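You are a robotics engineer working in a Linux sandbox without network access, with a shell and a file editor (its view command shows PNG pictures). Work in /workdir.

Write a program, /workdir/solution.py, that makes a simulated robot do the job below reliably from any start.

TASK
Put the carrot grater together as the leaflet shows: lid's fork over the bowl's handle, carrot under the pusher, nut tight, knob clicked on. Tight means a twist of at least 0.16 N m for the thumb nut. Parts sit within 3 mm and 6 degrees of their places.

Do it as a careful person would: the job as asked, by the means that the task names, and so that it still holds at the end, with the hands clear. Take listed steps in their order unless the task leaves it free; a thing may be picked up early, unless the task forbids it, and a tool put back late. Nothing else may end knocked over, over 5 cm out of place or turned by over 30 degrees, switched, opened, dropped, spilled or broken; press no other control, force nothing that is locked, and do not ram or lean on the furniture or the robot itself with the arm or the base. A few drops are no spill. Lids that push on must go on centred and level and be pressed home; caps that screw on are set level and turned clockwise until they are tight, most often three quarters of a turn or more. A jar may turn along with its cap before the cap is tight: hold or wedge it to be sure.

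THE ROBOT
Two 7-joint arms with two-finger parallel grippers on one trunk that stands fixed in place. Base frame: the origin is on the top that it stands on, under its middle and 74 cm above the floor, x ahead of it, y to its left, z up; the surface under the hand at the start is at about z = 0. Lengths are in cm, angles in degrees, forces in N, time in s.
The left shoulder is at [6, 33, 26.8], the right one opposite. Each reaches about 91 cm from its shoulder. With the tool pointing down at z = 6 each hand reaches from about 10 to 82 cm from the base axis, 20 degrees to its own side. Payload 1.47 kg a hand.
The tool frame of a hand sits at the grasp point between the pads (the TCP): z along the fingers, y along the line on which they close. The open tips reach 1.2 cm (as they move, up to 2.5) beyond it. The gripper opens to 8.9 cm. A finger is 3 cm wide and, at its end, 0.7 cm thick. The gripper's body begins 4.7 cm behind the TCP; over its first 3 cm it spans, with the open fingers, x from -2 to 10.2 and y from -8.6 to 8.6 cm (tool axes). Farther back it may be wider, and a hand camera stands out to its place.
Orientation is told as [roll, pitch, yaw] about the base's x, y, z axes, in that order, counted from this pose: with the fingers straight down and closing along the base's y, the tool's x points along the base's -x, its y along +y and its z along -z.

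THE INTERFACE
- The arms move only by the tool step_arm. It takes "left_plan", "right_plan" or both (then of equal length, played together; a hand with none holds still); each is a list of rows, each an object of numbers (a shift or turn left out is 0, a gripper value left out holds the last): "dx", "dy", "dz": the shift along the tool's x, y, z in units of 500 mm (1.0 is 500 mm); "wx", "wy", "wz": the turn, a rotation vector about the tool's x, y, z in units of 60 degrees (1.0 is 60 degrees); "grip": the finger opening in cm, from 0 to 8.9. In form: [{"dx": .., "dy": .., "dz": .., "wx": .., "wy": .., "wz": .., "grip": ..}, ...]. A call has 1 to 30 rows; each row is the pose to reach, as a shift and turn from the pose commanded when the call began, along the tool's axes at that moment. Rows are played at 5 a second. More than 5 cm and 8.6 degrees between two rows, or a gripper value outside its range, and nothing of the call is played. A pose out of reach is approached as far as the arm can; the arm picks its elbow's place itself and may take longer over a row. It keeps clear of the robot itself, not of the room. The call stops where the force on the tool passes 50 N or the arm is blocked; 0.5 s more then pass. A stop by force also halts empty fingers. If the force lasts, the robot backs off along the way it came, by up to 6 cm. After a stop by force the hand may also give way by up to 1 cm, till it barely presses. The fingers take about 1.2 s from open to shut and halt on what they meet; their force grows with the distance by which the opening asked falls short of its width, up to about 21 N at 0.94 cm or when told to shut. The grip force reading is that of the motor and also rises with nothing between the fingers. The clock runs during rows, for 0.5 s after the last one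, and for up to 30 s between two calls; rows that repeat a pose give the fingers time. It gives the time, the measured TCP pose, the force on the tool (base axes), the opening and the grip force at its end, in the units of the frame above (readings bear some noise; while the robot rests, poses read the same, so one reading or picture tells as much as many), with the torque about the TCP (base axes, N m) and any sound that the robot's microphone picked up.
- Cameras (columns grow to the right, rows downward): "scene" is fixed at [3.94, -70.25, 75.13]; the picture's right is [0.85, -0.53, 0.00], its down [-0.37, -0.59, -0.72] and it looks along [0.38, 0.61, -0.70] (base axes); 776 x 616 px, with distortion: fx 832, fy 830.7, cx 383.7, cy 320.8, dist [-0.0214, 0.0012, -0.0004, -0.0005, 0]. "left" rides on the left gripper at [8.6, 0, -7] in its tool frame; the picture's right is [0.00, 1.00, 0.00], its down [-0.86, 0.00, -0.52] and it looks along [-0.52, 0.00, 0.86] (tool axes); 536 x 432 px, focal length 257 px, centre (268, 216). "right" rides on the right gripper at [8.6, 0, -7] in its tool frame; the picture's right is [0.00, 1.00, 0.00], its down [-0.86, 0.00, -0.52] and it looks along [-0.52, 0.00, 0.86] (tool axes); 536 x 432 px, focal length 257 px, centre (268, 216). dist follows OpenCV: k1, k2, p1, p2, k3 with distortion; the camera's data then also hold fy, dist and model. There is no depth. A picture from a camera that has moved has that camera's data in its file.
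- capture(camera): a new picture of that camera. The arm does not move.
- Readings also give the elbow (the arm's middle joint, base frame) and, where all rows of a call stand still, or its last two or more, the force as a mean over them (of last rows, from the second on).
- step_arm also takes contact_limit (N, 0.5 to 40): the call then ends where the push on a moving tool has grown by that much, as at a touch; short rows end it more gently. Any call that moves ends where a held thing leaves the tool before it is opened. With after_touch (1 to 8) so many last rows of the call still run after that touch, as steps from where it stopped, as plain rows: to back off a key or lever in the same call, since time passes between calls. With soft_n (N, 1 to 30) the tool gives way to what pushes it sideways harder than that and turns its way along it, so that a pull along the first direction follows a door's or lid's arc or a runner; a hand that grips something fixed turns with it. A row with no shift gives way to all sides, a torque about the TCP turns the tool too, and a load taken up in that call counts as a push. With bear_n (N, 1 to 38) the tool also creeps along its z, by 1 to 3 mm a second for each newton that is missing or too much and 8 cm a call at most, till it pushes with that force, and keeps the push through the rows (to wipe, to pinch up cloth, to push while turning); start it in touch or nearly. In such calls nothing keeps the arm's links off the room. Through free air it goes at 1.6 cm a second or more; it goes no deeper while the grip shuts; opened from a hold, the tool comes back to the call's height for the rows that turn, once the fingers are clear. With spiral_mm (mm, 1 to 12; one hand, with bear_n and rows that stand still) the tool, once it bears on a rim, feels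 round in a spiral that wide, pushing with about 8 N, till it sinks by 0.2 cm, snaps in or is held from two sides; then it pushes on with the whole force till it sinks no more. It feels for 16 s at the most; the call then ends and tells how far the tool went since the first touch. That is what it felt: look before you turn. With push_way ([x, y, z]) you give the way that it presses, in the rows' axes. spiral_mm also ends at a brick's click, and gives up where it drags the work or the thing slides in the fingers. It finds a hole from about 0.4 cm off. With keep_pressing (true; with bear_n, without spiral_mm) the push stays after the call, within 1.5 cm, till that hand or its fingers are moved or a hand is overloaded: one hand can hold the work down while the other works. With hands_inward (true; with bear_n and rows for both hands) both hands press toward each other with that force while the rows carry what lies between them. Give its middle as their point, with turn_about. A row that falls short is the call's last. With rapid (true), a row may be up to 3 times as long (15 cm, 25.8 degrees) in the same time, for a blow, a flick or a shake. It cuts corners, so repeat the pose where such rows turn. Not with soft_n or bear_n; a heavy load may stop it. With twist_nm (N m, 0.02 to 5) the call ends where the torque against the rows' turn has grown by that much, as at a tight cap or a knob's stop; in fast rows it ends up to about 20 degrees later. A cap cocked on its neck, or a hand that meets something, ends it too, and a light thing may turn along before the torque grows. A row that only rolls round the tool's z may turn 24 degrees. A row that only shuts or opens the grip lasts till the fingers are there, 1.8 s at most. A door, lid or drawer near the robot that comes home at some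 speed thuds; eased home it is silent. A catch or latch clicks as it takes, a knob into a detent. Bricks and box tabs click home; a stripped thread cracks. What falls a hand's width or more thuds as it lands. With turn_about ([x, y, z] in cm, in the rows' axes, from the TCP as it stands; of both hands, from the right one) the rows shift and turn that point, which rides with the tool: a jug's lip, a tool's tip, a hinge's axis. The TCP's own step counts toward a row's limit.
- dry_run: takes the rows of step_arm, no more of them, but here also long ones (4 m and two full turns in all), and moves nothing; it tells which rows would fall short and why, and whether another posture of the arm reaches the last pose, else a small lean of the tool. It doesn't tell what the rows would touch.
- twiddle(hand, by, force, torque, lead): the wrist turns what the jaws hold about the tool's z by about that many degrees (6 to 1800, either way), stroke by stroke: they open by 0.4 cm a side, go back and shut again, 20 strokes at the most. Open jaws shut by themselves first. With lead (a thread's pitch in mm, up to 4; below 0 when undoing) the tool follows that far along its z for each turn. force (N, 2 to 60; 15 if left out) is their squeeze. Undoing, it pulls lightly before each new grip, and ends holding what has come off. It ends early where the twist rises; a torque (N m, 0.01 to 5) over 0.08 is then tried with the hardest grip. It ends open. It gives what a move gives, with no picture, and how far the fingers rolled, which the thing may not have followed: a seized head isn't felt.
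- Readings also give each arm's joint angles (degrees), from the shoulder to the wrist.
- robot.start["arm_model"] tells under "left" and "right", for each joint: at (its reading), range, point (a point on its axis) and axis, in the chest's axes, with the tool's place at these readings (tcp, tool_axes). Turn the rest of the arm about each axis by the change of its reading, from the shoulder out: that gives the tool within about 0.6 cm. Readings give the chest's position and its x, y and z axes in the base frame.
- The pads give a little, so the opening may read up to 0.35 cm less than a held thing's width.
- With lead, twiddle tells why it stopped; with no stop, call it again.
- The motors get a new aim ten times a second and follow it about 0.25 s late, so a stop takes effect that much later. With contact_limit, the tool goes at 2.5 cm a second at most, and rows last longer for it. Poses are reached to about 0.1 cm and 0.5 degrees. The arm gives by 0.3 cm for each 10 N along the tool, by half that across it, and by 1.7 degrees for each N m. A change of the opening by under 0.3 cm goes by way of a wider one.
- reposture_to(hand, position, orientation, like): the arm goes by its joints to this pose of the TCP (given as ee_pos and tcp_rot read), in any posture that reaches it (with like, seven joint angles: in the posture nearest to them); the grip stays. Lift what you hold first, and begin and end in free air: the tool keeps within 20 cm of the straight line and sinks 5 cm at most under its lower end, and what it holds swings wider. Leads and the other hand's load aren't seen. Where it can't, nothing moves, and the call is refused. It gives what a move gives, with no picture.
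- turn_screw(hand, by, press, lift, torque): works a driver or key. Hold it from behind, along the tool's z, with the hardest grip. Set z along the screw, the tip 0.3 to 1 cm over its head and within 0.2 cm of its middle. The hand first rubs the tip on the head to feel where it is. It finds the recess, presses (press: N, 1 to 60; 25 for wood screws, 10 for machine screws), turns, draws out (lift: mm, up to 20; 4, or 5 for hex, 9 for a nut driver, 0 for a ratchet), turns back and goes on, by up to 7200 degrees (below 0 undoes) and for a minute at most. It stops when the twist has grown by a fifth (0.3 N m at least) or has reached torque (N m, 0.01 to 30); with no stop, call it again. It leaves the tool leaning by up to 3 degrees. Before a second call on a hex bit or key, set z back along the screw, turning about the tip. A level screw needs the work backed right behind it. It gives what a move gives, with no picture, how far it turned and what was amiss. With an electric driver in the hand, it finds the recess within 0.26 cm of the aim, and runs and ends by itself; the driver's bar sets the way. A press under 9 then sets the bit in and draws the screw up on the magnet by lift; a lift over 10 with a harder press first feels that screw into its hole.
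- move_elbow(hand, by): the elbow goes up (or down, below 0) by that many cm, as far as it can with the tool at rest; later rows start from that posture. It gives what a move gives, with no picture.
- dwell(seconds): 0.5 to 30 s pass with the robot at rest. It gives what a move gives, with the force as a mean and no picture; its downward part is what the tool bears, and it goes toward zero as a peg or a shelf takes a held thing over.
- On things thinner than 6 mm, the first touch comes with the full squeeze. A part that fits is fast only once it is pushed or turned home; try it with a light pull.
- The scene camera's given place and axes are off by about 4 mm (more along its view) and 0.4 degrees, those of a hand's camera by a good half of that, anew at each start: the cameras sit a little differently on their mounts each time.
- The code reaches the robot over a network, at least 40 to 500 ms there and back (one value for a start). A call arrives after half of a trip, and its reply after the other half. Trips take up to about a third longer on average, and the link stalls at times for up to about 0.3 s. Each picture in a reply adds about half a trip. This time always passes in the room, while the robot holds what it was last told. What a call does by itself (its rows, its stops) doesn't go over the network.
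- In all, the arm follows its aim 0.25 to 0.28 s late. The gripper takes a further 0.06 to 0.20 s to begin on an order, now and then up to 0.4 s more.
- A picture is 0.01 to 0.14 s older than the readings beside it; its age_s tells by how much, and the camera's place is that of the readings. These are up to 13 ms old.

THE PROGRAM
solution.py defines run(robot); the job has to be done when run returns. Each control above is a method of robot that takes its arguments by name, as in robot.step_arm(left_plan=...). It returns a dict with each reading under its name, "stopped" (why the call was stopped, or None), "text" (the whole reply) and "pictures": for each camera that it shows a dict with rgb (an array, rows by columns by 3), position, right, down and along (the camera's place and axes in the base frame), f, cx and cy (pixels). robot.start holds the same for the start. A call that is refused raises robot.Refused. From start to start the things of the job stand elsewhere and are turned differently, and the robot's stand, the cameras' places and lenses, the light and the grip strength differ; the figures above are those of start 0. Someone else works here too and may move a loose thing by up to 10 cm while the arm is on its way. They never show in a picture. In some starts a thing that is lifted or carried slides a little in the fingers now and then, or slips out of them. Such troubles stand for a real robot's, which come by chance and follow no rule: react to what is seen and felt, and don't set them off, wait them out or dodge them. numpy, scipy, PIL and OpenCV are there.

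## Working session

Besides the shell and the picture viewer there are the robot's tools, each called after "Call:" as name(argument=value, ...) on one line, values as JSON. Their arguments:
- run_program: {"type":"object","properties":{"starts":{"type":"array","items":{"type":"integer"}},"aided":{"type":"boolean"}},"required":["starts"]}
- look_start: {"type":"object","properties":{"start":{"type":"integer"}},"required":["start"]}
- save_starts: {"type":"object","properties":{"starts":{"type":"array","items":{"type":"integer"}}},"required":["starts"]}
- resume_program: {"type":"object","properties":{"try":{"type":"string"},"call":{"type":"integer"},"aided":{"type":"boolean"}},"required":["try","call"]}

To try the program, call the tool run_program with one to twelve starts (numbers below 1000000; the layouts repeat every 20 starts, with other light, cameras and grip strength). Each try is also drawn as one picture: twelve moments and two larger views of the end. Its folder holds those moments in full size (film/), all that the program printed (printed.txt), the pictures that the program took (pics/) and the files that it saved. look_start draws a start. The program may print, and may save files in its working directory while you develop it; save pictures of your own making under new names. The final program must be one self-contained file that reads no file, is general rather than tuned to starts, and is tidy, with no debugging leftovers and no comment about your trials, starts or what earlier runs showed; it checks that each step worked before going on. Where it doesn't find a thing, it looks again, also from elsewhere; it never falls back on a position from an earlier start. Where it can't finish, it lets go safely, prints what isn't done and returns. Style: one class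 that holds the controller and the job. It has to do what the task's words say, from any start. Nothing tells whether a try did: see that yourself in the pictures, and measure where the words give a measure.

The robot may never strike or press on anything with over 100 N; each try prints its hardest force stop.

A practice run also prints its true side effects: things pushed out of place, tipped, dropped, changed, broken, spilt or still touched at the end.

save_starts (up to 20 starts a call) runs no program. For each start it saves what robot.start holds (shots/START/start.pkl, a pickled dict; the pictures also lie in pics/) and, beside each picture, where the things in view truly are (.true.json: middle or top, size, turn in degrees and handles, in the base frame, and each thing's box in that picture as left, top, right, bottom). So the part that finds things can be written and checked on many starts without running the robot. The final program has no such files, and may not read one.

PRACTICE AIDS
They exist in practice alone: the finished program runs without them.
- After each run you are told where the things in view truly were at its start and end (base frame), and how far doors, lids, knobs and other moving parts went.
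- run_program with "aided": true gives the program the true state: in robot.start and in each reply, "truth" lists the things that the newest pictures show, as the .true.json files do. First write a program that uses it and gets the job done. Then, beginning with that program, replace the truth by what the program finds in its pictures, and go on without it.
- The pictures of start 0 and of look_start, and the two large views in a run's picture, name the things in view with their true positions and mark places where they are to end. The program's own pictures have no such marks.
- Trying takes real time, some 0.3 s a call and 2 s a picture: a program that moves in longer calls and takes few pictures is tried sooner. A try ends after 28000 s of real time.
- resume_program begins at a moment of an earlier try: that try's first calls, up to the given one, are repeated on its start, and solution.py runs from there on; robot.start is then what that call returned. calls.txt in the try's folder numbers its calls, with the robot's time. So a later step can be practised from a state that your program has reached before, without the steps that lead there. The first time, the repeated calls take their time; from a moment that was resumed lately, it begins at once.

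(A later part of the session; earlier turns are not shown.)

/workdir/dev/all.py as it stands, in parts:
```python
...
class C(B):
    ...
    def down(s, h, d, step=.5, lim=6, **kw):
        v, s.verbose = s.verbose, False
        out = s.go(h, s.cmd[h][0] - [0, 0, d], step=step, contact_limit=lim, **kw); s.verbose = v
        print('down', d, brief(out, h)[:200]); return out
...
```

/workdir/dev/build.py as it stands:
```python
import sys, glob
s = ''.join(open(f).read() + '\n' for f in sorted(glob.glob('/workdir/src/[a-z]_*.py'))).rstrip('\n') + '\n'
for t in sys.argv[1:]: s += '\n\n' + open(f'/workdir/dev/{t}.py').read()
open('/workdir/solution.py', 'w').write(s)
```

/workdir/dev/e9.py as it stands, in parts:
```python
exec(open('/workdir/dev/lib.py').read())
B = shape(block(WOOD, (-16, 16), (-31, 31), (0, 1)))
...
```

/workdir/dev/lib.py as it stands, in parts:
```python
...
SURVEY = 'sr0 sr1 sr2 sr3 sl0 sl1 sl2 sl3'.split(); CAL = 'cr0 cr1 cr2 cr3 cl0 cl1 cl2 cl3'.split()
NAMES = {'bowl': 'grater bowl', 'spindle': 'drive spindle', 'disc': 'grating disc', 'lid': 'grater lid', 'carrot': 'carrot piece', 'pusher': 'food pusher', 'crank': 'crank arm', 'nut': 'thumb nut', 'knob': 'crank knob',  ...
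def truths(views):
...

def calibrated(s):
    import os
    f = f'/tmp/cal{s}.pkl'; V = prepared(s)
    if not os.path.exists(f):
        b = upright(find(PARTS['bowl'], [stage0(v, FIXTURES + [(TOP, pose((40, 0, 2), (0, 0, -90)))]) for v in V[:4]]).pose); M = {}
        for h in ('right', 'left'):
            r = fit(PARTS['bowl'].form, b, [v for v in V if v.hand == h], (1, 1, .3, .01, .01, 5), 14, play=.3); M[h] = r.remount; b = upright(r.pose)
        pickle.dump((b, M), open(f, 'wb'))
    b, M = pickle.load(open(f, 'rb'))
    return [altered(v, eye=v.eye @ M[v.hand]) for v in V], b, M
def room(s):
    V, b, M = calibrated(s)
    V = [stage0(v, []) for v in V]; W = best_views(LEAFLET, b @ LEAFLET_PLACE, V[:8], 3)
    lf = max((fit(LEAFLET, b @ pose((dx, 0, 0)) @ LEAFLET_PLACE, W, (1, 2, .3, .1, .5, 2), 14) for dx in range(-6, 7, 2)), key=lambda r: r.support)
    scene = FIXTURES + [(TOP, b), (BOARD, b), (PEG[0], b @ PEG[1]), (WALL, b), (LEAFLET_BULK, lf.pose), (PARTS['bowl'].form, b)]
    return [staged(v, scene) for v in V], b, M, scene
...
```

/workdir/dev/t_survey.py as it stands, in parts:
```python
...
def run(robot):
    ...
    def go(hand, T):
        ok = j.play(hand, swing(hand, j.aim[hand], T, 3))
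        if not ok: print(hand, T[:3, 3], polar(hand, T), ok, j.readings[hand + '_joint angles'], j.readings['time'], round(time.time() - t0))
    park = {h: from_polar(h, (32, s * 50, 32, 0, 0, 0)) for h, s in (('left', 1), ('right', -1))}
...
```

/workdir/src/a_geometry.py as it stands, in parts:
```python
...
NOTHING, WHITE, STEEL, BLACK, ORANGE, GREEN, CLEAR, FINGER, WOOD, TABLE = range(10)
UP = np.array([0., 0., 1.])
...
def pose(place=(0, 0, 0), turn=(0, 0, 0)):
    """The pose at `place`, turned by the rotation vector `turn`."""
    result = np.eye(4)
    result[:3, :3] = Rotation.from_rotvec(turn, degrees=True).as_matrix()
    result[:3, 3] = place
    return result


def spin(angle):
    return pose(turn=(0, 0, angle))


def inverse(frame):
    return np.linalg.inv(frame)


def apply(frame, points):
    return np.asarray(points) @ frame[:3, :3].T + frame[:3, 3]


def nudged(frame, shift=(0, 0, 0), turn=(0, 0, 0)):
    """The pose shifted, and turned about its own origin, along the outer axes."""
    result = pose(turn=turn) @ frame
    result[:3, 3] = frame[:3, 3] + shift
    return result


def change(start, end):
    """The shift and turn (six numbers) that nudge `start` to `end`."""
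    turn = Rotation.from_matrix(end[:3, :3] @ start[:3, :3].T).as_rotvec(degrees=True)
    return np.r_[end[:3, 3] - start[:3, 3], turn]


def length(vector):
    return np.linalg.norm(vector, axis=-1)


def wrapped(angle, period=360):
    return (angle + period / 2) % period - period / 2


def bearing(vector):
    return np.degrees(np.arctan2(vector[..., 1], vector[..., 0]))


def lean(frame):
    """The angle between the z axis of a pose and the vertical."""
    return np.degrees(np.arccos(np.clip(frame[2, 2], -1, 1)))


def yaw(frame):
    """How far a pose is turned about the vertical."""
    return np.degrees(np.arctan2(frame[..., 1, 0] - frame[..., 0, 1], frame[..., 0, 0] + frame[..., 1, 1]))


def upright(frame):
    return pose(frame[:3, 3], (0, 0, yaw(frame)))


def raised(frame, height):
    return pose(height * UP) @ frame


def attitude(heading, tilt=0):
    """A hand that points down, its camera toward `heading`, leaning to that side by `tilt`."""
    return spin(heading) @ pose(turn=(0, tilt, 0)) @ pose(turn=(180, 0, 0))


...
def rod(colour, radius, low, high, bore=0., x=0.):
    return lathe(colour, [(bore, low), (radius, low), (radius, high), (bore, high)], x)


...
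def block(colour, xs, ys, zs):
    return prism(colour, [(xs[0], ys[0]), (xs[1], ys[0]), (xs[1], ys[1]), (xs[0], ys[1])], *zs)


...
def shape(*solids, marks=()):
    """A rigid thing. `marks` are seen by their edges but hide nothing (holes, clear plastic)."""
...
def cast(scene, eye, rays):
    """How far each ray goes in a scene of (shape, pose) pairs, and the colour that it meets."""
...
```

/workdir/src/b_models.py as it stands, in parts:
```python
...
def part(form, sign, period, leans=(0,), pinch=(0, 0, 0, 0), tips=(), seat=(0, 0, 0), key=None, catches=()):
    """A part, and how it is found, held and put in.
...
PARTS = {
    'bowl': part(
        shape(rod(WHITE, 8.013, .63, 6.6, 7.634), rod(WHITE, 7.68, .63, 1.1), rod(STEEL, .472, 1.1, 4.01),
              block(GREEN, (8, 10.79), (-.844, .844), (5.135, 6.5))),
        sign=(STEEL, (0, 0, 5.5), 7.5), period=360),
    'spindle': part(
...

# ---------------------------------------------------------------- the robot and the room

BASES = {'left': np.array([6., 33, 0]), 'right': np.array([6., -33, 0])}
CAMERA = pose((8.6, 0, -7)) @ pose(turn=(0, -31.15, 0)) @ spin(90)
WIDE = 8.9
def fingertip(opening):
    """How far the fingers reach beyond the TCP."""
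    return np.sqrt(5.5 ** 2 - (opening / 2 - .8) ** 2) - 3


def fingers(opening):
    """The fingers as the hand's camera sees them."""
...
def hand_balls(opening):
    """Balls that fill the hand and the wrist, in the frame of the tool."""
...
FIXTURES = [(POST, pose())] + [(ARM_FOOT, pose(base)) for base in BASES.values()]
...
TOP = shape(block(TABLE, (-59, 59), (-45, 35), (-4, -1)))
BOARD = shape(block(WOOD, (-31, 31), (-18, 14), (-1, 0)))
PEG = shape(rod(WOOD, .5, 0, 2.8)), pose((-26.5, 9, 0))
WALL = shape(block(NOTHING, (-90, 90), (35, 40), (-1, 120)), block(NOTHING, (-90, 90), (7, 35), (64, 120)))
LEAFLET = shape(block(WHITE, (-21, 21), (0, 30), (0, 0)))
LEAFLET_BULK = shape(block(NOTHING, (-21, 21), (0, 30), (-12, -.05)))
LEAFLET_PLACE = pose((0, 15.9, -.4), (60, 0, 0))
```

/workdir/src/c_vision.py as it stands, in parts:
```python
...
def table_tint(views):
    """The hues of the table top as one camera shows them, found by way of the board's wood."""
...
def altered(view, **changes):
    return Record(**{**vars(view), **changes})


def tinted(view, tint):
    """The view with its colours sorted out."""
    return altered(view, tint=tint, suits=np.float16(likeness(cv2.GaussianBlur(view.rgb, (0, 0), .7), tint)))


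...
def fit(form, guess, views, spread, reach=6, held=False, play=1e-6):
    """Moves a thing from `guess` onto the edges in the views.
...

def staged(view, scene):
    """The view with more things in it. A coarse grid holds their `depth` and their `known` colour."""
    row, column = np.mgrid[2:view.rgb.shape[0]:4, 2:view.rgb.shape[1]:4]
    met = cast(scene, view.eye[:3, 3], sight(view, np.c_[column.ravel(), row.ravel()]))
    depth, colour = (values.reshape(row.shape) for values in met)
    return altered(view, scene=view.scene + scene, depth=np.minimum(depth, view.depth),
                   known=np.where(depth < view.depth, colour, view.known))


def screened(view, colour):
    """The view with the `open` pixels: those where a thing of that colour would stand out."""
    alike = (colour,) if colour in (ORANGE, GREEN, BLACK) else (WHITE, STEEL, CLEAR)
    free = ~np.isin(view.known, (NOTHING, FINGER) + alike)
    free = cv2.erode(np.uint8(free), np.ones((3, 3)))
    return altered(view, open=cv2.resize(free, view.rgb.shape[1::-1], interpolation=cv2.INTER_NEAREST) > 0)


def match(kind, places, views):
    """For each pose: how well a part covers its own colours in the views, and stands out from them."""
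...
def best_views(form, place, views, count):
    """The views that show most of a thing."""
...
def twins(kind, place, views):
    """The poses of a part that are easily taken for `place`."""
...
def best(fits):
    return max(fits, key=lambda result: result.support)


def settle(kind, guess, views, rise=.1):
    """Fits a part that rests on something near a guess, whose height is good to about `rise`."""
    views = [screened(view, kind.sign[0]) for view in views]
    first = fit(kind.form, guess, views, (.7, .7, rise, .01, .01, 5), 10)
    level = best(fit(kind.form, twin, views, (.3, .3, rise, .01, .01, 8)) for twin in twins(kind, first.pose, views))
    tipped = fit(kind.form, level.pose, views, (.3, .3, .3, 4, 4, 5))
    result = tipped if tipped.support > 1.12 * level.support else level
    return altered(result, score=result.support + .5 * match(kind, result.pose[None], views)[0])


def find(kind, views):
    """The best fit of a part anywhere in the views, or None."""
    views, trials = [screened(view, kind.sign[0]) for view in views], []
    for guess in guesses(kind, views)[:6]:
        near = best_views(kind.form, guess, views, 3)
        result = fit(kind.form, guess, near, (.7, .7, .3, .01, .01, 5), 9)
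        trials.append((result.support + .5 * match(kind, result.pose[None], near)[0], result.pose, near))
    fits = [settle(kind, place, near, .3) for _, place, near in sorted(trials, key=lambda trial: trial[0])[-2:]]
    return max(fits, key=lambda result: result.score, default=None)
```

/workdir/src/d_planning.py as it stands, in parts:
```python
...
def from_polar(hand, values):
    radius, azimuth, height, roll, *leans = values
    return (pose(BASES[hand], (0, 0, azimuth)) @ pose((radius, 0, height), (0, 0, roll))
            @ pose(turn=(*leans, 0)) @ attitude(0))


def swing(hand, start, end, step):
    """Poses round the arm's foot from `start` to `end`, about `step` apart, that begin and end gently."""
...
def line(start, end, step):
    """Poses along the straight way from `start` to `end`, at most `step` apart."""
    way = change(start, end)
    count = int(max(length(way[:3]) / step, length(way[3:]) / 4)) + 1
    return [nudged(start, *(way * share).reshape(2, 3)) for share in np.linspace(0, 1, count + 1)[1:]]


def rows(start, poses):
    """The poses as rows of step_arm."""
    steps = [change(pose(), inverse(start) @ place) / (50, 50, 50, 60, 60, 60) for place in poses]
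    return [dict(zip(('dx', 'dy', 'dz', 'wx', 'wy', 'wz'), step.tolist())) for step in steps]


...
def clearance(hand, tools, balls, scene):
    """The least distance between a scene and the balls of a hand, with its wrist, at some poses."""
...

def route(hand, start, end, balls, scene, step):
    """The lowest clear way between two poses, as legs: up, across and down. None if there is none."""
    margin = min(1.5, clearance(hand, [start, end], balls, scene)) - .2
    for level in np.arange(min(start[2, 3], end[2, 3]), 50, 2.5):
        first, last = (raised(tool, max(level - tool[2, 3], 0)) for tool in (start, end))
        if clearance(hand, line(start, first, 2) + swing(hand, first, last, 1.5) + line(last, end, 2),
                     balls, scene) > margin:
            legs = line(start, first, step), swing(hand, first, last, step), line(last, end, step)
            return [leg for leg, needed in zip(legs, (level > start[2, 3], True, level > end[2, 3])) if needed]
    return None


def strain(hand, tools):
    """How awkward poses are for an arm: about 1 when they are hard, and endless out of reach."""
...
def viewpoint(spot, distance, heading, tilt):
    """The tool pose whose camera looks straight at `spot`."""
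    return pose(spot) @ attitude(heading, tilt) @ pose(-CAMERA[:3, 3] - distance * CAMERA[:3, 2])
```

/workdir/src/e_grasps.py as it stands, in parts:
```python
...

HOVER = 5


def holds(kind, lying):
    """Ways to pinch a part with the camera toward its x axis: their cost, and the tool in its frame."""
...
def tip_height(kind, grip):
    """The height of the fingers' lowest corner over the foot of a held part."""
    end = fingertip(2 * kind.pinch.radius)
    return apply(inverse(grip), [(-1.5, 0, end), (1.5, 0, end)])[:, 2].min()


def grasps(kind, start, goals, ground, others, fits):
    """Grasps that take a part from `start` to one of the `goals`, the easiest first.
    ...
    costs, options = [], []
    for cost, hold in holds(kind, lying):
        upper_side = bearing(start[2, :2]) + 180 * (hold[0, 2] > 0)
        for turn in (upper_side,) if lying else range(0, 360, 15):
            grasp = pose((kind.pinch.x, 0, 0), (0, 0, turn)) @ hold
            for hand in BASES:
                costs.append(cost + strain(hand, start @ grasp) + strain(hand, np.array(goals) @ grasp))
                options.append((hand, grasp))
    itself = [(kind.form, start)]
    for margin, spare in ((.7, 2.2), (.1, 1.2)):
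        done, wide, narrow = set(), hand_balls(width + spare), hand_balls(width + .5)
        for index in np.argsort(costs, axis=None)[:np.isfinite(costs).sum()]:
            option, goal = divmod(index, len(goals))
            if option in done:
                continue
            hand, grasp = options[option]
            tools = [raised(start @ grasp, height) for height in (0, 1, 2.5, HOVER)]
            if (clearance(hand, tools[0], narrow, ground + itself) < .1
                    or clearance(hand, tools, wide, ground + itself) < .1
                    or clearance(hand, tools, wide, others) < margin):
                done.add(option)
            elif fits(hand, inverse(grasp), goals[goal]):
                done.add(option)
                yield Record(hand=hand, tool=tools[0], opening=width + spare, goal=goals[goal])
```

```bash
cd /workdir && python3 - <<'E'
s=open('src/c_vision.py').read()
a=s.index('def settle('); b=s.index('def find(')
s=s[:a]+'''def grounded(kind, place, view):
    """A part moved along the line of sight till it rests on what is under it."""
    middle, points = apply(place, kind.form.middle), apply(place, kind.form.edges[::7, 0])
    rays = (points - middle) * (.5, .5, 0) - 20 * UP
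    depth = cast(view.scene[1:], middle + 20 * UP, rays / length(rays)[:, None])[0]
    heights = middle[2] + 20 - 20 * depth / length(rays)
    ground = heights[heights < middle[2] + 1].max(initial=-1)
    way = middle - view.eye[:3, 3]
    return nudged(place, way * np.clip(ground - min(points[:, 2].min(), place[2, 3]), -1.5, 1.5) / min(way[2], -3))


def settle(kind, guess, views):
    """Fits a part that rests on something near a guess."""
    views = [screened(view, kind.sign[0]) for view in views]
    first = grounded(kind, fit(kind.form, guess, views, (.7, .7, .2, .01, .01, 5), 10).pose, views[-1])
    level = best(fit(kind.form, twin, views, (.3, .3, .02, .01, .01, 8)) for twin in twins(kind, first, views))
    tipped = fit(kind.form, level.pose, views, (.3, .3, .3, 4, 4, 5))
    result = tipped if tipped.support > 1.12 * level.support else level
    return altered(result, score=result.support + .5 * match(kind, result.pose[None], views)[0])


'''+s[b:]
s=s.replace("settle(kind, place, near, .3)","settle(kind, place, near)")
s=s.replace('''def staged(view, scene):''','''def staged(view, scene):''')
open('src/c_vision.py','w').write(s)
s=open('src/e_grasps.py').read()
s=s.replace("HOVER = 5\n\n\n","")
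s=s.replace("""    itself = [(kind.form, start)]
""","""    itself, hover = [(kind.form, start)], max(apply(start, kind.form.edges[:, 0])[:, 2].max() / 2, 5)
""").replace("(0, 1, 2.5, HOVER)","(0, 1, 2.5, hover)").replace("tool=tools[0], opening","tool=tools[0], hover=tools[-1], grip=inverse(grasp), opening")
s=s.replace("""                yield Record(hand=hand, tool=tools[0], hover=tools[-1], grip=inverse(grasp), opening=width + spare, goal=goals[goal])""","""                yield Record(hand=hand, tool=tools[0], hover=tools[-1], grip=inverse(grasp),
                             opening=width + spare, goal=goals[goal])""")
open('src/e_grasps.py','w').write(s)
s=open('src/d_planning.py').read()
s=s.replace('def route(hand, start, end, balls, scene, step):','def route(hand, start, end, balls, scene, step, lowest):').replace("np.arange(min(start[2, 3], end[2, 3]), 50, 2.5)","np.arange(max(min(start[2, 3], end[2, 3]), lowest), 50, 2.5)")
open('src/d_planning.py','w').write(s)
E
cat > src/f_job.py <<'E'

# ---------------------------------------------------------------- the job

STEPS = ('spindle', 'disc', 'lid', 'carrot', 'pusher', 'crank', 'nut', 'knob')
LOOKOUTS = {  # the spot on the table, and the heading and tilt of the hand
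    'right': (((42, -5), 20, -31), ((18, -10), 30, -10), ((45, -35), 0, -31), ((20, -42), -20, 0)),
    'left': (((48, 35), 0, -31), ((50, 8), -40, -31), ((22, 8), -30, -10), ((22, 35), 0, 0))}
PARKED = {hand: from_polar(hand, (32, 50 * np.sign(base[1]), 32, 0, 0, 0)) for hand, base in BASES.items()}
TIGHT = .2


class GraterJob:
    """Drives the robot and does the job. A step that fails raises RuntimeError."""

    def __init__(self, robot):
        self.robot, self.readings = robot, robot.start
        self.aim = {hand: self.tool(hand) for hand in BASES}
        self.mount = dict.fromkeys(BASES, CAMERA)
        self.tint = {}
        self.ground = [(TOP, pose((40, 0, 2), (0, 0, -90)))]
        self.room = list(FIXTURES)
        self.places = {}
        self.built = ['bowl']
        self.load = None
        self.parked = set()

    # ------------------------------------------------------------ moving

    def tool(self, hand):
        turn = Rotation.from_euler('xyz', self.readings[hand + '_tcp_rot'], degrees=True)
        return pose(self.readings[hand + '_ee_pos'], turn.as_rotvec(degrees=True)) @ attitude(180)

    def opening(self, hand):
        return self.readings[hand + '_grip_width']

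    def things(self, names):
        return [(PARTS[name].form, self.places[name]) for name in names if name in self.places]

    def scene(self, without=None):
        return self.ground + self.room + self.things(name for name in self.places if name != without)

    def carries(self, hand):
        return self.load is not None and self.load.hand == hand

    def play(self, hand, poses, **options):
        """Moves a hand through the poses. Tells whether it got to the last one."""
        poses = list(poses) + [poses[-1]]
        self.parked.discard(hand)
        for first in range(0, len(poses), 30):
            chunk, start = poses[first:first + 30], self.aim[hand]
            self.readings = self.robot.step_arm(**{hand + '_plan': rows(start, chunk)}, **options)
            tool = self.tool(hand)
            aim = nearest([start] + chunk, tool) if self.readings['stopped'] else chunk[-1]
            error = change(aim, tool)
            short = length(error[:3]) > .8 or length(error[3:]) > 3
            self.aim[hand] = tool if short else nudged(aim, *(.15 * error).reshape(2, 3))
            self.check_load()
            if short or self.readings['stopped']:
                return False
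        return True

    def move(self, hand, goal, step, **options):
        return self.play(hand, line(self.aim[hand], goal, step), **options)

    def lift(self, hand, height):
        self.move(hand, raised(self.aim[hand], height), .8 if self.carries(hand) else 2)

    def set_grip(self, hand, opening):
        if abs(opening - self.opening(hand)) > .3:
            self.readings = self.robot.step_arm(**{hand + '_plan': [{'grip': float(opening)}]})

    def check_load(self):
        if self.load and self.opening(self.load.hand) < 2 * self.load.kind.pinch.radius - .55:
            name, tool = self.load.name, self.tool(self.load.hand)
            self.places[name], self.load = pose(tool[:3, 3] * (1, 1, 0)), None
            raise RuntimeError(f'the {name} slipped out of the fingers')

    def travel(self, hand, goal, alone=True):
        """Takes a hand to a pose by a clear way. A load is carried low and slowly."""
        for other in set(BASES) - {hand} if alone else ():
            self.park(other)
        balls, step, lowest = hand_balls(self.opening(hand)), 3, 21
        if self.carries(hand):
            points = apply(self.load.grip, self.load.kind.form.edges[::8, 0])
            balls, step, lowest = np.r_[balls, np.c_[points, np.full(len(points), .3)]], 1, 0
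        legs = route(hand, self.aim[hand], goal, balls, self.scene(), step, lowest)
        if legs is None or not all(self.play(hand, leg) for leg in legs):
            raise RuntimeError(f'the {hand} hand found no way')

    def reaches(self, hand, stops):
        """Whether the arm can follow a way through some poses."""
        poses = [self.aim[hand]]
        for stop in stops:
            level = max(poses[-1][2, 3], stop[2, 3])
            poses += swing(hand, *(raised(tool, level - tool[2, 3]) for tool in (poses[-1], stop)), 15) + [stop]
        poses = poses[:0:-(len(poses) // 30 + 1)][::-1]
        return f'{hand} hand would fall short' not in self.robot.dry_run(**{hand + '_plan': rows(self.aim[hand], poses)})

    def visit(self, hand, tool):
        """Takes an empty hand to a pose to look from, if that is clear. Tells whether it got there."""
        if np.isinf(strain(hand, tool)) or clearance(hand, tool, hand_balls(WIDE), self.scene()) < 1:
            return False
        try:
            self.travel(hand, tool)
        except RuntimeError:
            return False
        self.set_grip(hand, WIDE)
        return True

    def park(self, hand):
        if hand not in self.parked:
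            self.travel(hand, PARKED[hand], alone=False)
            self.readings = self.robot.move_elbow(hand=hand, by=20)
            self.parked.add(hand)

    def unwind(self, hand):
        """Rolls the wrist away from the nearer end of its range."""
        roll = self.readings[hand + '_joint angles'][6] * self.robot.start['arm_model'][hand]['axis'][6][2]
        self.move(hand, nudged(self.aim[hand], turn=(0, 0, -roll / 3)), 3)

    # ------------------------------------------------------------ looking

    def snapshot(self, hand):
        picture, tool = self.robot.capture(camera=hand)['pictures'][hand], self.tool(hand)
        return Record(hand=hand, rgb=np.float32(picture['rgb']), tool=tool, opening=self.opening(hand),
                      focal=picture['f'], centre=np.array([picture['cx'], picture['cy']]) - .5)

    def view(self, shot, scene):
        """A snapshot made ready for fitting, with the things that could hide something in it."""
        view = altered(shot, eye=shot.tool @ self.mount[shot.hand], scene=[], depth=np.inf, known=NOTHING)
        return staged(tinted(view, self.tint[shot.hand]), [(fingers(shot.opening), shot.tool)] + scene)

    def lookouts(self, hand, turn=0):
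        return [viewpoint((*spot, 0), 37, heading + turn, tilt) for spot, heading, tilt in LOOKOUTS[hand]]

    def survey(self):
        """Finds the bowl, the room about it and the loose parts, and calibrates both cameras."""
        self.unwind('left')
        self.park('left')
        self.unwind('right')
        shots = []
        for hand in LOOKOUTS:
            own = [self.snapshot(hand) for tool in self.lookouts(hand) if self.visit(hand, tool)]
            self.tint[hand] = table_tint(own)
            if 'bowl' not in self.places:
                self.locate('bowl', [self.view(shot, self.scene()) for shot in own]) or self.search('bowl')
            self.calibrate(hand, own)
            shots += own
        self.furnish(shots)
        views = [self.view(shot, self.scene()) for shot in shots]
        for name in ('lid', 'disc', 'spindle', 'crank', 'pusher', 'carrot', 'knob', 'nut'):
            if self.locate(name, views):
                views = [staged(view, self.things([name])) for view in views]
        for name in STEPS:
            if name not in self.places:
                self.search(name)

    def calibrate(self, hand, shots):
        """Finds how a camera sits on its hand, from views of the bowl from all round."""
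        bowl = self.places['bowl']
        rim = apply(bowl, 4.8 * UP)
        tools = [viewpoint(rim, 18, bearing(rim - BASES[hand]) + roll, tilt)
                 for roll, tilt in ((-100, -10), (-30, -31), (30, 10), (100, -10))]
        shots = shots + [self.snapshot(hand) for tool in tools if self.visit(hand, raised(tool, 20 - tool[2, 3]))]
        result = fit(PARTS['bowl'].form, upright(raised(bowl, 1 - bowl[2, 3])), [self.view(shot, []) for shot in shots],
                     (1, 1, .02, .001, .001, 5), 14, play=.3)
        if result.support < .5:
            raise RuntimeError(f'the {hand} camera could not be calibrated')
        self.mount[hand], self.places['bowl'] = self.mount[hand] @ result.remount, result.pose
        self.ground = [(TOP, result.pose), (BOARD, result.pose)]

    def furnish(self, shots):
        """Adds what stands behind the board to the room."""
        board = self.ground[-1][1]
        views = best_views(LEAFLET, board @ LEAFLET_PLACE, [self.view(shot, []) for shot in shots], 3)
        leaflet = best(fit(LEAFLET, board @ pose((aside, 0, 0)) @ LEAFLET_PLACE, views, (1, 2, .3, .1, .5, 2), 14)
                       for aside in range(-8, 9, 2))
        self.room += [(PEG, board), (WALL, board), (LEAFLET_BULK, leaflet.pose)]

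    def locate(self, name, views):
        result = find(PARTS[name], views)
        if result is None or result.score < .7:
            return False
        self.places[name] = result.pose
        return True

    def search(self, name):
        """Looks for a part, first where it last was and then from all over the table."""
        stations = [(hand, tool) for turn in (0, 40, -40) for hand in self.tint for tool in self.lookouts(hand, turn)]
        if name in self.places:
            spot = self.places.pop(name)[:3, 3] * (1, 1, 0)
            hand = min(BASES, key=lambda hand: length(spot - BASES[hand]) + 15 * (hand in self.parked))
            stations = [(hand, viewpoint(spot, 34, bearing(spot - BASES[hand]) + roll, tilt))
                        for roll, tilt in ((0, -15), (70, -15), (-70, -15))] + stations
        for hand, tool in stations:
            if self.visit(hand, tool) and self.locate(name, [self.view(self.snapshot(hand), self.scene())]):
                return
        raise RuntimeError(f'the {name} was not found')

    def spot(self, name, hand):
        """Looks at a loose part from where the hand is. Tells whether it still is about where it was."""
        result = settle(PARTS[name], self.places[name], [self.view(self.snapshot(hand), self.scene(name))])
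        if result.score < .7:
            return False
        self.places[name] = result.pose
        return True

    def refit(self, name, shots, hiding=()):
        """Fits a built-in part again. Tells how well the pictures bear it out."""
        kind, place = PARTS[name], self.places[name]
        views = [self.view(shot, self.things(set(self.built) - {name}) + list(hiding)) for shot in shots]
        guesses = twins(kind, place, views) if name == 'spindle' and len(shots) > 1 else [place]
        result = best(fit(kind.form, guess, views, PLAY.get(name, (.1, .1, .1, 1, 1, 3))) for guess in guesses)
        if result.support > .4 and result.expected > 20:
            self.places[name] = result.pose
        return result

    def watch_load(self, mate=None):
        """Looks how the load sits in the fingers, and where the part is that it has to meet."""
        load, shot = self.load, self.snapshot(self.load.hand)
        views = [self.view(shot, self.things(self.built))]
        firm = fit(load.kind.form, load.grip, views, (.02, .02, .02, .3, .3, .3), held=True)
        loose = fit(load.kind.form, load.grip, views, (.4, .2, .4, 3, 6, 5), 14, held=True)
        load.grip = (loose if loose.support > 1.08 * firm.support else firm).pose
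        if mate:
            self.refit(mate, [shot], [(load.kind.form, shot.tool @ load.grip)])

    # ------------------------------------------------------------ putting a part in

    def seat(self, name, mate='bowl', height=0):
        """A part's place, or one `height` over it, as set by another part."""
        return self.places[mate] @ inverse(PARTS[mate].seat) @ PARTS[name].seat @ pose(height * UP)

    def goals(self, name):
        """The poses in which a part can go onto its seat."""
        kind = PARTS[name]
        turns = np.arange(0, 360, 15)
        if kind.key:
            turns = yaw(self.places[kind.key[0]]) + np.arange(0, 360, kind.key[1])
        if kind.period == 360:
            turns = [min(turns, key=lambda turn: abs(wrapped(turn - yaw(self.places['bowl']))))]
        return [pose(self.seat(name, kind.catches[-1][1])[:3, 3], (0, 0, turn)) for turn in turns]

    def drop(self, name, grip):
        """How far over its seat a part has to be let go, since the fingers can't enter the chute."""
        height, mate = PARTS[name].catches[0]
        return max(height + .3 - tip_height(PARTS[name], grip), 0) if mate == 'lid' else 0

    def stops(self, name, grip, goal):
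        """Poses of the hand on a part's way down to its seat."""
        heights = np.linspace(PARTS[name].catches[0][0] + 2, self.drop(name, grip), 6)
        ends = [pose(goal[:3, 3], (0, 0, yaw(self.places['bowl'])))] if name == 'crank' else []
        return [place @ inverse(grip) for place in [raised(goal, height) for height in heights] + ends]

    def plan(self, name):
        """The easiest grasp that takes a part to its seat."""
        kind, scene = PARTS[name], self.scene(name)
        balls = hand_balls(2 * kind.pinch.radius + 1)
        others = scene[len(self.ground):]
        options = grasps(kind, self.places[name], self.goals(name), self.ground, others,
                         lambda hand, grip, goal: clearance(hand, self.stops(name, grip, goal), balls, scene) > .1)
        for _, plan in zip(range(25), options):
            for other in set(BASES) - {plan.hand}:
                self.park(other)
            stops = self.stops(name, plan.grip, plan.goal)
            if self.reaches(plan.hand, [plan.tool, stops[0], stops[-1]]):
                return plan
        raise RuntimeError(f'no grasp takes the {name} to its place')

    def approach(self, name):
        """Brings the open fingers round a part. Returns the grasp, or None if the part is not there."""
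        plan = self.plan(name)
        for _ in range(4):
            hand = plan.hand
            self.set_grip(hand, plan.opening)
            self.travel(hand, plan.hover)
            if not self.spot(name, hand):
                return None
            plan = self.plan(name)
            way = change(self.aim[plan.hand], plan.hover)
            if plan.hand == hand and length(way[:3]) < 2.5 and length(way[3:]) < 25:
                break
        else:
            return None
        self.set_grip(hand, plan.opening)
        self.move(hand, plan.hover, 1.5)
        expected = apply(self.places[name], (PARTS[name].pinch.x, 0, PARTS[name].pinch.low))
        if self.move(hand, plan.tool, .45, contact_limit=5) and self.spot(name, hand):
            if length(apply(self.places[name], (PARTS[name].pinch.x, 0, PARTS[name].pinch.low)) - expected) < .45:
                return plan
        self.move(hand, plan.hover, 1.5)
        return None

    def pick(self, name):
        for _ in range(5):
            plan = self.approach(name)
            if plan:
                break
            self.search(name)
        else:
            raise RuntimeError(f'the fingers did not get round the {name}')
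        kind, hand = PARTS[name], plan.hand
        self.set_grip(hand, 0)
        if abs(self.opening(hand) - 2 * kind.pinch.radius) > .4:
            self.set_grip(hand, plan.opening)
            self.move(hand, plan.hover, 1.5)
            raise RuntimeError(f'the fingers did not close on the {name}')
        origin = self.places.pop(name)
        grip = inverse(self.tool(hand)) @ origin
        grip[1, 3] -= apply(grip, (kind.pinch.x, 0, tip_height(kind, grip) + .5))[1]
        self.load = Record(name=name, kind=kind, hand=hand, grip=grip, origin=origin, plan=plan)
        self.move(hand, plan.hover, .6)
        self.watch_load()

    def held_at(self, height, turn, misses=0):
        """The tool pose that holds the load at a height over its seat. After misses it feels about."""
        name, catches = self.load.name, self.load.kind.catches
        mate = next((mate for catch, mate in catches if catch < height + .45), catches[-1][1])
        shift = .055 * np.sqrt(max(misses - 2, 0)) * spin(137.5 * misses)[:3, 0]
        if self.load.kind.key and height < catches[-1][0] + .8:
            turn += (0, 0, 1, -1, 0, 2, -2, 1, -1, 3, -3)[misses % 11] * (1.2 if name == 'lid' else 3.5)
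        return pose(self.seat(name, mate, height)[:3, 3] + shift, (0, 0, turn)) @ inverse(self.load.grip)

    def load_height(self):
        load = self.load
        return (self.tool(load.hand) @ load.grip)[2, 3] - self.seat(load.name)[2, 3]

    def turn_for_load(self):
        return min((yaw(goal) for goal in self.goals(self.load.name)),
                   key=lambda turn: abs(wrapped(turn - yaw(self.load.plan.goal))))

    def insert(self):
        """Lowers the load onto its seat. Where it catches, it is lifted, looked at and tried again."""
        name, hand, catches = self.load.name, self.load.hand, self.load.kind.catches
        catch, mate = catches[0]
        height, misses = catch + 1.5, 0
        self.travel(hand, self.held_at(height, self.turn_for_load()))
        while misses < 25:
            self.watch_load(mate)
            turn, end = self.turn_for_load(), self.drop(name, self.load.grip)
            self.move(hand, self.held_at(height, turn, misses), .5, contact_limit=6)
            heights = descent(height, end if end > .1 else -.25, [catch for catch, _ in catches])
            self.play(hand, [self.held_at(level, turn, misses) for level in heights], contact_limit=2.5)
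            height = self.load_height()
            if height < end + .3 or name == 'knob' and height < catch - .4:
                return
            touched = min(catches, key=lambda other: abs(other[0] - height))
            misses, (catch, mate) = misses + 1 if touched[0] == catch else 1, touched
            height += .45
            self.lift(hand, .45)
        raise RuntimeError(f'the {name} did not go in')

    def press_home(self):
        """Pushes the knob down till it clicks."""
        hand = self.load.hand
        for limit in (3, 5, 7):
            if 'snap' in self.readings['text']:
                return
            self.move(hand, raised(self.aim[hand], -.3 - max(self.load_height(), 0)), .06, contact_limit=limit)
        if 'snap' not in self.readings['text']:
            raise RuntimeError('the knob did not click on')

    def let_go(self):
        load, self.load = self.load, None
        self.places[load.name] = self.tool(load.hand) @ load.grip
        self.set_grip(load.hand, self.opening(load.hand) + 1)
        self.lift(load.hand, max(22 - self.aim[load.hand][2, 3], 5))

    def put_back(self):
        """Takes the load out of the grater and sets it down where it came from."""
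        load = self.load
        if length((self.tool(load.hand) @ load.grip - self.seat(load.name))[:2, 3]) < 1.5:
            self.lift(load.hand, max(load.kind.catches[0][0] + 1.5 - self.load_height(), .1))
        tool = load.origin @ inverse(load.grip)
        if clearance(load.hand, tool, hand_balls(load.plan.opening), self.scene()) < 0:
            tool = load.plan.tool
        self.travel(load.hand, raised(tool, 4))
        self.move(load.hand, raised(tool, -.2), .2, contact_limit=3)
        self.let_go()

    def inspect(self, hand, name):
        """Looks at the grater from several sides. Tells whether a part sits in its place."""
        top = apply(self.places['bowl'], 22 * UP)
        headings = yaw(self.places['bowl']) + np.array([30, 105, 180])
        if abs(wrapped(yaw(self.aim[hand] @ attitude(0)) - headings[1]) - 75) < 75:
            headings = headings[::-1]
        shots = [self.snapshot(hand) for heading in headings if self.visit(hand, pose(top) @ attitude(heading))]
        results = {other: self.refit(other, shots) for other in self.built
                   if other in ('bowl', 'spindle', 'lid', 'crank', name)}
        error = change(self.seat(name), self.places[name])
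        return results[name].support > .3 and length(error[:3]) < .6 and lean(self.places[name]) < 7

    def install(self, name):
        """Puts a part in its place, and tries again if that goes wrong."""
        for attempt in range(6):
            try:
                if attempt:
                    self.recover(name)
                self.pick(name)
                hand = self.load.hand
                self.insert()
                if name == 'knob':
                    self.press_home()
                if name == 'crank':
                    self.move(hand, self.stops(name, self.load.grip, self.tool(hand) @ self.load.grip)[-1], .3)
                self.let_go()
                self.places[name][2, 3] = self.seat(name)[2, 3]
                self.built.append(name)
                if self.inspect(hand, name):
                    return
                self.built.remove(name)
                raise RuntimeError(f'the {name} does not sit in its place')
            except RuntimeError as trouble:
                print(f'{trouble}; trying again')
        raise RuntimeError(f'the {name} could not be put in')

    def recover(self, name):
        if self.load:
            self.put_back()
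        self.search(name)

    # ------------------------------------------------------------ the nut and the crank

    def straddle(self):
        """Sets the right hand's fingers on both sides of the crank's end, from the side."""
        crank = upright(self.places['crank'])
        self.set_grip('right', 2.4)
        for tilt in (60, 52, 68):
            tool = crank @ pose((5.3, 0, .5)) @ attitude(0, tilt) @ pose((0, 0, -2.2))
            outside = nudged(tool, 4 * crank[:3, 0])
            self.park('left')
            if self.reaches('right', [outside, tool]):
                self.travel('right', outside)
                if self.move('right', tool, .4, contact_limit=4):
                    return outside
                self.move('right', outside, 1)
        raise RuntimeError('the crank could not be held')

    def tighten(self):
        """Screws the nut down with the left hand while the right one keeps the crank from turning."""
        outside = self.straddle()
        axis, height = self.seat('nut', 'spindle')[:3, 3], fingertip(2.5) + .25
        heading = bearing(axis - BASES['left']) + 110
        self.set_grip('left', 4)
        self.travel('left', pose(axis + (height + 4) * UP) @ attitude(heading), alone=False)
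        twist = 0
        for stroke in range(40):
            start = pose(axis + (height - min(.03 * stroke, .45)) * UP) @ attitude(heading)
            self.move('left', start, .5)
            rest = self.readings['left_torque'][2]
            self.set_grip('left', 0)
            if abs(self.opening('left') - 2.5) > .4:
                break
            self.play('left', [nudged(start, -.04 * share * UP, -120 * share * UP) for share in np.arange(1, 13) / 12],
                      twist_nm=TIGHT + .03)
            self.readings = self.robot.dwell(seconds=.5)
            twist = self.readings['left_torque'][2] - rest
            if twist >= TIGHT:
                break
            self.set_grip('left', 3.6)
        self.set_grip('left', 4)
        self.lift('left', 5)
        self.park('left')
        self.move('right', outside, 1)
        if twist < TIGHT - .03:
            raise RuntimeError('the nut did not get tight')
        self.places['nut'] = raised(self.places['nut'], -.55)
        self.inspect('right', 'crank')

    def run(self):
        try:
            self.survey()
            for name in STEPS:
                self.install(name)
                if name == 'nut':
                    self.tighten()
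            for hand in BASES:
                self.park(hand)
            print('The grater is put together.')
        except (RuntimeError, self.robot.Refused) as trouble:
            print(f'Not done: {trouble}')


def run(robot):
    GraterJob(robot).run()
E
python3 - <<'E'
s=open('/workdir/src/d_planning.py').read()
s=s.replace('''def rows(''','''def nearest(poses, tool):
    """The pose on a way that a tool has got to."""
    def apart(place):
        return length(change(place, tool) * (1, 1, 1, .05, .05, .05))

    index = min(range(len(poses)), key=lambda i: apart(poses[i]))
    around = poses[max(index - 1, 0):index + 2]
    return min((place for pair in zip(around, around[1:]) for place in [pair[0]] + line(*pair, .03)), key=apart)


def descent(start, end, catches):
    """Heights on the way down, close together near the catches and the end."""
    heights = [start]
    while heights[-1] > end:
        careful = any(-.35 < heights[-1] - catch < .75 for catch in (*catches, end + .1))
        heights.append(max(heights[-1] - (.09 if careful else .4), end))
    return heights


def rows(''')
open('/workdir/src/d_planning.py','w').write(s)
s=open('/workdir/src/b_models.py').read()
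s=s.replace("PEG = shape(rod(WOOD, .5, 0, 2.8)), pose((-26.5, 9, 0))","PEG = shape(block(WOOD, (-27, -26), (8.5, 9.5), (0, 2.8)))")
s=s.replace('''

# ---------------------------------------------------------------- the robot and''','''
# How far built-in parts can shift and turn between two looks.
PLAY = {'bowl': (.05, .05, .003, .001, .001, .3), 'spindle': (.01, .01, .003, .7, .7, 5),
        'lid': (.05, .05, .05, .2, .2, .5), 'crank': (.03, .03, .03, 1, 1, 3)}


# ---------------------------------------------------------------- the robot and''')
open('/workdir/src/b_models.py','w').write(s)
s=open('/workdir/dev/lib.py').read()
s=s.replace("(PEG[0], b @ PEG[1])","(PEG, b)")
open('/workdir/dev/lib.py','w').write(s)
E
cat > dev/t_log.py <<'E'
import pickle, time, functools, traceback
np.set_printoptions(precision=2, suppress=True, linewidth=200)
LOG = open('log.txt', 'w', buffering=1)
NAMES = {'bowl': 'grater bowl', 'spindle': 'drive spindle', 'disc': 'grating disc', 'lid': 'grater lid', 'carrot': 'carrot piece', 'pusher': 'food pusher', 'crank': 'crank arm', 'nut': 'thumb nut', 'knob': 'crank knob'}
_job = None; _depth = 0; _n = 0; _t0 = time.time(); STATS = {}
def P(T): return f'{T[:3, 3]} y{yaw(T):.1f} l{lean(T):.1f}'
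def TT(T): return f'{T[:3, 3]} h{yaw(T @ attitude(0)):.0f} t{np.degrees(np.arcsin(-T[2, 0])):.0f}'
def log(*a): print(f"{_job.readings['time']:6.1f}" + ' ' * _depth, *a, file=LOG)
_print = print
def print(*a, **k):
    _print(*a, **k)
    if not k and _job: log('PRINT', *a)
def show(x):
    if isinstance(x, np.ndarray) and x.shape == (4, 4): return TT(x) if x[2, 2] < -.3 else P(x)
    if isinstance(x, (list, tuple)): return f'<{len(x)}>'
    if isinstance(x, Record):
        if hasattr(x, 'support'): return f'fit({P(x.pose)} s{x.support:.2f} e{x.expected:.0f}' + (f' sc{x.score:.2f})' if hasattr(x, 'score') else ')')
        if hasattr(x, 'hover'): return f'plan({x.hand} {TT(x.tool)} -> {TT(x.goal @ inverse(x.grip))} tip {x.opening:.1f})'
        return 'rec'
    return f'{x:.2f}' if isinstance(x, float) else str(x)
def wrap(name, enter=False, extra=None, quiet=None):
    f = getattr(GraterJob, name, None) or globals()[name]
    @functools.wraps(f)
    def g(*a, **k):
        global _depth
        args = ' '.join(show(x) for x in a if not isinstance(x, GraterJob))
        if enter: log('>', name, args)
        _depth += 1
        try: r = f(*a, **k)
        finally: _depth -= 1
        if not (quiet and quiet(r, *a, **k)) and (not enter or r is not None or extra): log(name, '' if enter else args, '=', show(r), extra(r, *a, **k) if extra else '')
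        return r
    if hasattr(GraterJob, name): setattr(GraterJob, name, g)
    else: globals()[name] = g
for n in 'survey install pick insert search tighten inspect put_back press_home straddle let_go point_crank finish relocate'.split():
    if hasattr(GraterJob, n): wrap(n, True)
for n in 'plan refit settle find locate'.split(): wrap(n)
wrap('reaches', quiet=lambda r, *a: r)
wrap('travel', extra=lambda r, j, h, *a, **k: f"J {np.round(j.readings[h + '_joint angles']).astype(int)} elbow z {j.readings[h + '_elbow'][2]}", quiet=lambda r, j, h, *a, **k: abs(j.readings[h + '_joint angles'][2]) < 40)
wrap('calibrate', extra=lambda r, j, h, s: f"{change(CAMERA, j.mount[h])} {P(j.places['bowl'])}")
wrap('set_grip', extra=lambda r, j, h, o: f"{j.opening(h)} F {j.readings[h + '_gripper_force']}", quiet=lambda r, j, h, o: o > 0)
def pe(r, j, h, poses, **k):
    R = j.readings; t = [l for l in R['text'].split('\n') if l.startswith('heard')]
    if j.load and 'contact_limit' in k and not r: STATS[j.load.name] = STATS.get(j.load.name, 0) + 1
    return f"{k} at {TT(j.tool(h))} err {change(j.aim[h], j.tool(h))[:3]} F {R[h + '_wrist_force']} T {R[h + '_torque']} g {j.opening(h)} {(R['stopped'] or '')[:60]} {t or ''}" + (f' H {j.load_height():.2f}' if j.load else '')
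wrap('play', extra=pe, quiet=lambda r, j, h, poses, **k: r and 'twist_nm' not in k and k.get('contact_limit', 9) > 3 and 'heard' not in j.readings['text'])
_watch = GraterJob.watch_load
def watch(j, *a):
    g = j.load.grip; F = []; old = globals()['fit']
    globals()['fit'] = lambda *a, **k: F.append(old(*a, **k)) or F[-1]
    try: _watch(j, *a)
    finally: globals()['fit'] = old
    log('held', *[f'{change(g, f.pose)} s{f.support:.2f}' for f in F[:2]], f'e{F[0].expected:.0f}')
GraterJob.watch_load = watch
_snap = GraterJob.snapshot
def snap(j, hand):
    global _n
    out = {}; cap = j.robot.capture
    class R:
        def __getattr__(s, k): return getattr(robot0, k)
        def capture(s, **k): out.update(cap(**k)); return out
    robot0 = j.robot; j.robot = R()
    try: shot = _snap(j, hand)
    finally: j.robot = robot0
    _n += 1
    d = dict(vars(shot), rgb=np.uint8(shot.rgb), mount=dict(j.mount), tint=dict(j.tint), places=dict(j.places), built=list(j.built), truth=out.get('truth'),
             ground=[p for _, p in j.ground], room=[p for _, p in j.room], load=j.load and (j.load.name, j.load.grip))
    pickle.dump(d, open(f's{_n:03d}.pkl', 'wb'))
    names = [j.load.name] if j.load else []
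    log(f'#{_n}', hand, TT(shot.tool), *[f"TRUE {t['centre']} y{t['yaw']} t{t['tilt']}" for t in out.get('truth') or [] if t['name'] in [NAMES[n] for n in names]])
    return shot
GraterJob.snapshot = snap
def run(robot):
    global _job
    _job = GraterJob(robot)
    try: _job.run()
    except Exception: log(traceback.format_exc()); print(traceback.format_exc()[-600:])
    print('touches', STATS, 'real', round(time.time() - _t0))
E
python3 dev/build.py t_log; export OMP_NUM_THREADS=1 OPENBLAS_NUM_THREADS=1
cat > dev/g1.py <<'E'
import sys; sys.path.insert(0,'/workdir/dev')
from lib import *
exec(open('/workdir/src/f_job.py').read())
from multiprocessing import Pool
def TT(T): return f'h{yaw(T @ attitude(0)):.0f} t{np.degrees(np.arcsin(-T[2, 0])):.0f}'
def one(s):
    b,M=pickle.load(open(f'/tmp/cal{s}.pkl','rb')); j=GraterJob.__new__(GraterJob)
    from layouts import L
    lf=L[s].get('leaflet'); dx=-(lf['centre'][1]-b[1,3]) if lf else 0
    j.ground=[(TOP,b),(BOARD,b)]; j.room=FIXTURES+[(PEG,b),(WALL,b),(LEAFLET_BULK,b@pose((dx,0,0))@LEAFLET_PLACE)]
    j.places=dict(pickle.load(open(f'/tmp/parts{s}.pkl','rb')),bowl=b); j.park=lambda h:0; j.reaches=lambda h,p:True; o=f'{s:2d}'
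    for n in STEPS:
        t0=time.time()
        try:
            p=j.plan(n); o+=f' |{n[:2]} {p.hand[0]} {TT(p.tool)}>{TT(p.goal@inverse(p.grip))}'+('!' if p.opening<2*PARTS[n].pinch.radius+2 else '')
        except RuntimeError: o+=f' |{n} NONE'
        if time.time()-t0>3: o+=f' ({time.time()-t0:.0f}s)'
        j.places[n]=j.seat(n)
    return o
with Pool(2) as p:
    for o in p.imap(one,[int(a) for a in sys.argv[1:]] or range(20)): print(o)
E
python3 dev/g1.py
```

```text
 0 |sp l h-3 t0>h-45 t-0 |di r h47 t-30>h90 t-30 |li l h69 t-15>h-105 t-15 |carrot NONE |pu l h-57 t0>h-30 t-0 |cr l h40 t0>h-105 t-0 |nu r h-8 t-15>h45 t-15 |kn r h90 t-30>h75 t-30
 1 |sp l h-17 t-15>h-45 t-15 |di r h74 t-36>h90 t-30 |li l h4 t0>h-60 t-0 |ca l h-57 t-0>h-30 t-0 |pu l h1 t-4>h-30 t-0 |cr l h-86 t-0>h-75 t0 |nu l h-75 t-15>h-45 t-15 |kn r h48 t-0>h45 t-0
 2 |sp l h-5 t-15>h-60 t-15 |di r h-59 t-30>h-0 t-30 |li r h102 t-15>h75 t-15 |ca r h-0 t30>h105 t30 |pu l h-21 t-15>h-45 t-15 |cr r h31 t-15>h75 t-15 |nu l h-33 t-15>h-60 t-15 |kn r h-24 t15>h60 t15
 3 |sp l h2 t-15>h-45 t-15 |di r h-20 t-30>h-0 t-30 |li l h-78 t-0>h-60 t-0 |carrot NONE |pu l h-5 t-15>h-45 t-15 |cr r h157 t-15>h90 t-15 |nu r h33 t0>h45 t0 |kn r h-3 t15>h90 t15
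 4 |sp l h-17 t0>h-45 t-0 |di r h77 t-37>h90 t-30 |li l h-31 t-0>h45 t-0 |ca l h-75 t0>h-30 t-0 |pu l h-18 t-0>h-30 t0 |cr l h-121 t0>h75 t-0 |nu r h85 t-0>h45 t-0 |kn r h7 t-30>h75 t-30
 5 |sp l h10 t-30>h-30 t-30 |di r h-8 t-30>h0 t-30 |li r h116 t0>h45 t-0 |ca r h-48 t-0>h30 t-0 |pu r h42 t-15>h45 t-15 |cr r h104 t30>h60 t30 |nu r h50 t-0>h30 t0 |kn r h-30 t15>h-0 t15
 6 |sp l h-16 t-15>h-45 t-15 |di r h27 t-30>h-0 t-30 |li l h7 t-0>h-105 t-0 |ca r h-13 t15>h105 t15 |pu l h-28 t-15>h-45 t-15 |cr l h-134 t-30>h-75 t-30 |nu r h11 t-0>h45 t-0 |knob NONE
 7 |sp l h96 t43>h-0 t-55 |di r h-87 t-22>h0 t-30 |li r h82 t-15>h75 t-15 |carrot NONE |pu r h36 t-15>h45 t-15 |cr l h-67 t-30>h-75 t-30 |nu r h73 t15>h-15 t15 |kn r h-15 t15>h0 t15
 8 |sp l h5 t-0>h-45 t0 |di r h-47 t-30>h90 t-30 |li l h87 t5>h-120 t0 |ca l h-164 t-30>h-75 t-30 |pu l h-30 t-0>h-45 t-0 |cr r h-35 t40>h135 t40! |nu r h52 t-0>h45 t-0 |kn r h60 t-0>h45 t0
 9 |sp l h11 t-30>h-30 t-30 |di r h3 t-30>h0 t-30 |li r h76 t-0>h45 t-0 |ca r h-45 t30>h90 t30 |pu r h42 t-0>h30 t-0 |cr r h-45 t0>h75 t-0 |nu r h24 t15>h-15 t15 |kn r h-15 t30>h75 t30
10 |sp l h6 t-30>h-30 t-30 |di r h12 t-30>h0 t-30 |li r h75 t-15>h-30 t-15 |ca r h-46 t-0>h30 t-0 |pu r h52 t-0>h30 t-0 |cr r h-35 t0>h-75 t0 |nu r h-29 t-0>h30 t0 |kn r h-45 t30>h75 t30
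11 |sp l h89 t43>h-105 t-55 |di r h6 t-31>h-0 t-30 |li l h-39 t-0>h45 t-0 |ca l h-77 t-0>h-45 t0 |pu l h-30 t-0>h-45 t-0 |cr r h121 t-0>h75 t-0 |nu r h77 t-0>h45 t0 |kn l h-90 t-30>h-15 t-30
12 |sp r h64 t-0>h45 t-0 |di r h-79 t-35>h-15 t-40 |li l h-68 t-15>h-30 t-15 |ca r h27 t-15>h45 t-15 |pu l h-57 t-0>h-45 t-0 |cr r h165 t-40>h120 t-40 |nu r h29 t-0>h45 t-0 |kn l h-44 t-30>h-15 t-30
13 |sp r h38 t-15>h30 t-15 |di r h-25 t-30>h0 t-30 |li r h123 t0>h45 t-0 |ca r h-89 t43>h90 t-45 |pu l h-59 t-30>h-90 t-30 |cr l h-49 t-30>h-90 t-30 |nu r h24 t-0>h30 t-0 |kn r h-36 t-0>h15 t-0
14 |sp l h1 t-15>h-30 t-15 |di r h43 t-34>h90 t-30 |li l h-92 t0>h45 t-0 |carrot NONE |pu l h-20 t-0>h-30 t0 |cr l h-17 t0>h-90 t-0 |nu l h-74 t-15>h-30 t-15 |kn l h-75 t-15>h-45 t-15
15 |sp l h-4 t-15>h-45 t-15 |di r h-6 t-30>h-0 t-30 |li l h-69 t-0>h-60 t-0 |ca l h-60 t-0>h-45 t-0 |pu l h-25 t-0>h-45 t0 |cr l h-65 t-15>h-75 t-15 |nu r h122 t0>h45 t-0 |kn l h-60 t-15>h-45 t-15
16 |sp l h90 t43>h-105 t-55 |di r h-3 t-30>h90 t-30 |li l h3 t-0>h-90 t-0 |ca l h-89 t-30>h-15 t-30 |pu l h-11 t-0>h-45 t-0 |cr r h58 t-0>h75 t-0 |nu r h-85 t-15>h45 t-15 |kn r h-15 t15>h0 t15
17 |sp l h-17 t-15>h-45 t-15 |di r h-83 t-25>h-0 t-30 |li r h108 t-30>h-15 t-30 |ca l h-59 t-0>h-45 t-0 |pu l h26 t0>h-45 t0 |cr l h9 t-0>h-105 t-0 |nu r h-4 t-0>h45 t0 |kn l h-75 t-15>h-45 t-15
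18 |sp l h-16 t0>h-45 t-0 |di r h-82 t-24>h90 t-30 |li l h-59 t0>h-60 t-0 |ca l h-15 t-15>h-30 t-15 |pu l h91 t38>h-90 t-45 |cr r h-16 t-0>h105 t0 |nut NONE |kn r h45 t-15>h45 t-15
19 |spindle NONE |di r h-81 t-23>h-0 t-30 |li l h-31 t-15>h-30 t-15 |ca r h-7 t15>h105 t15 |pu l h92 t38>h-105 t-45 |cr r h72 t-30>h75 t-30! |nu r h56 t0>h45 t0 |kn l h-45 t-15>h-60 t-15
```

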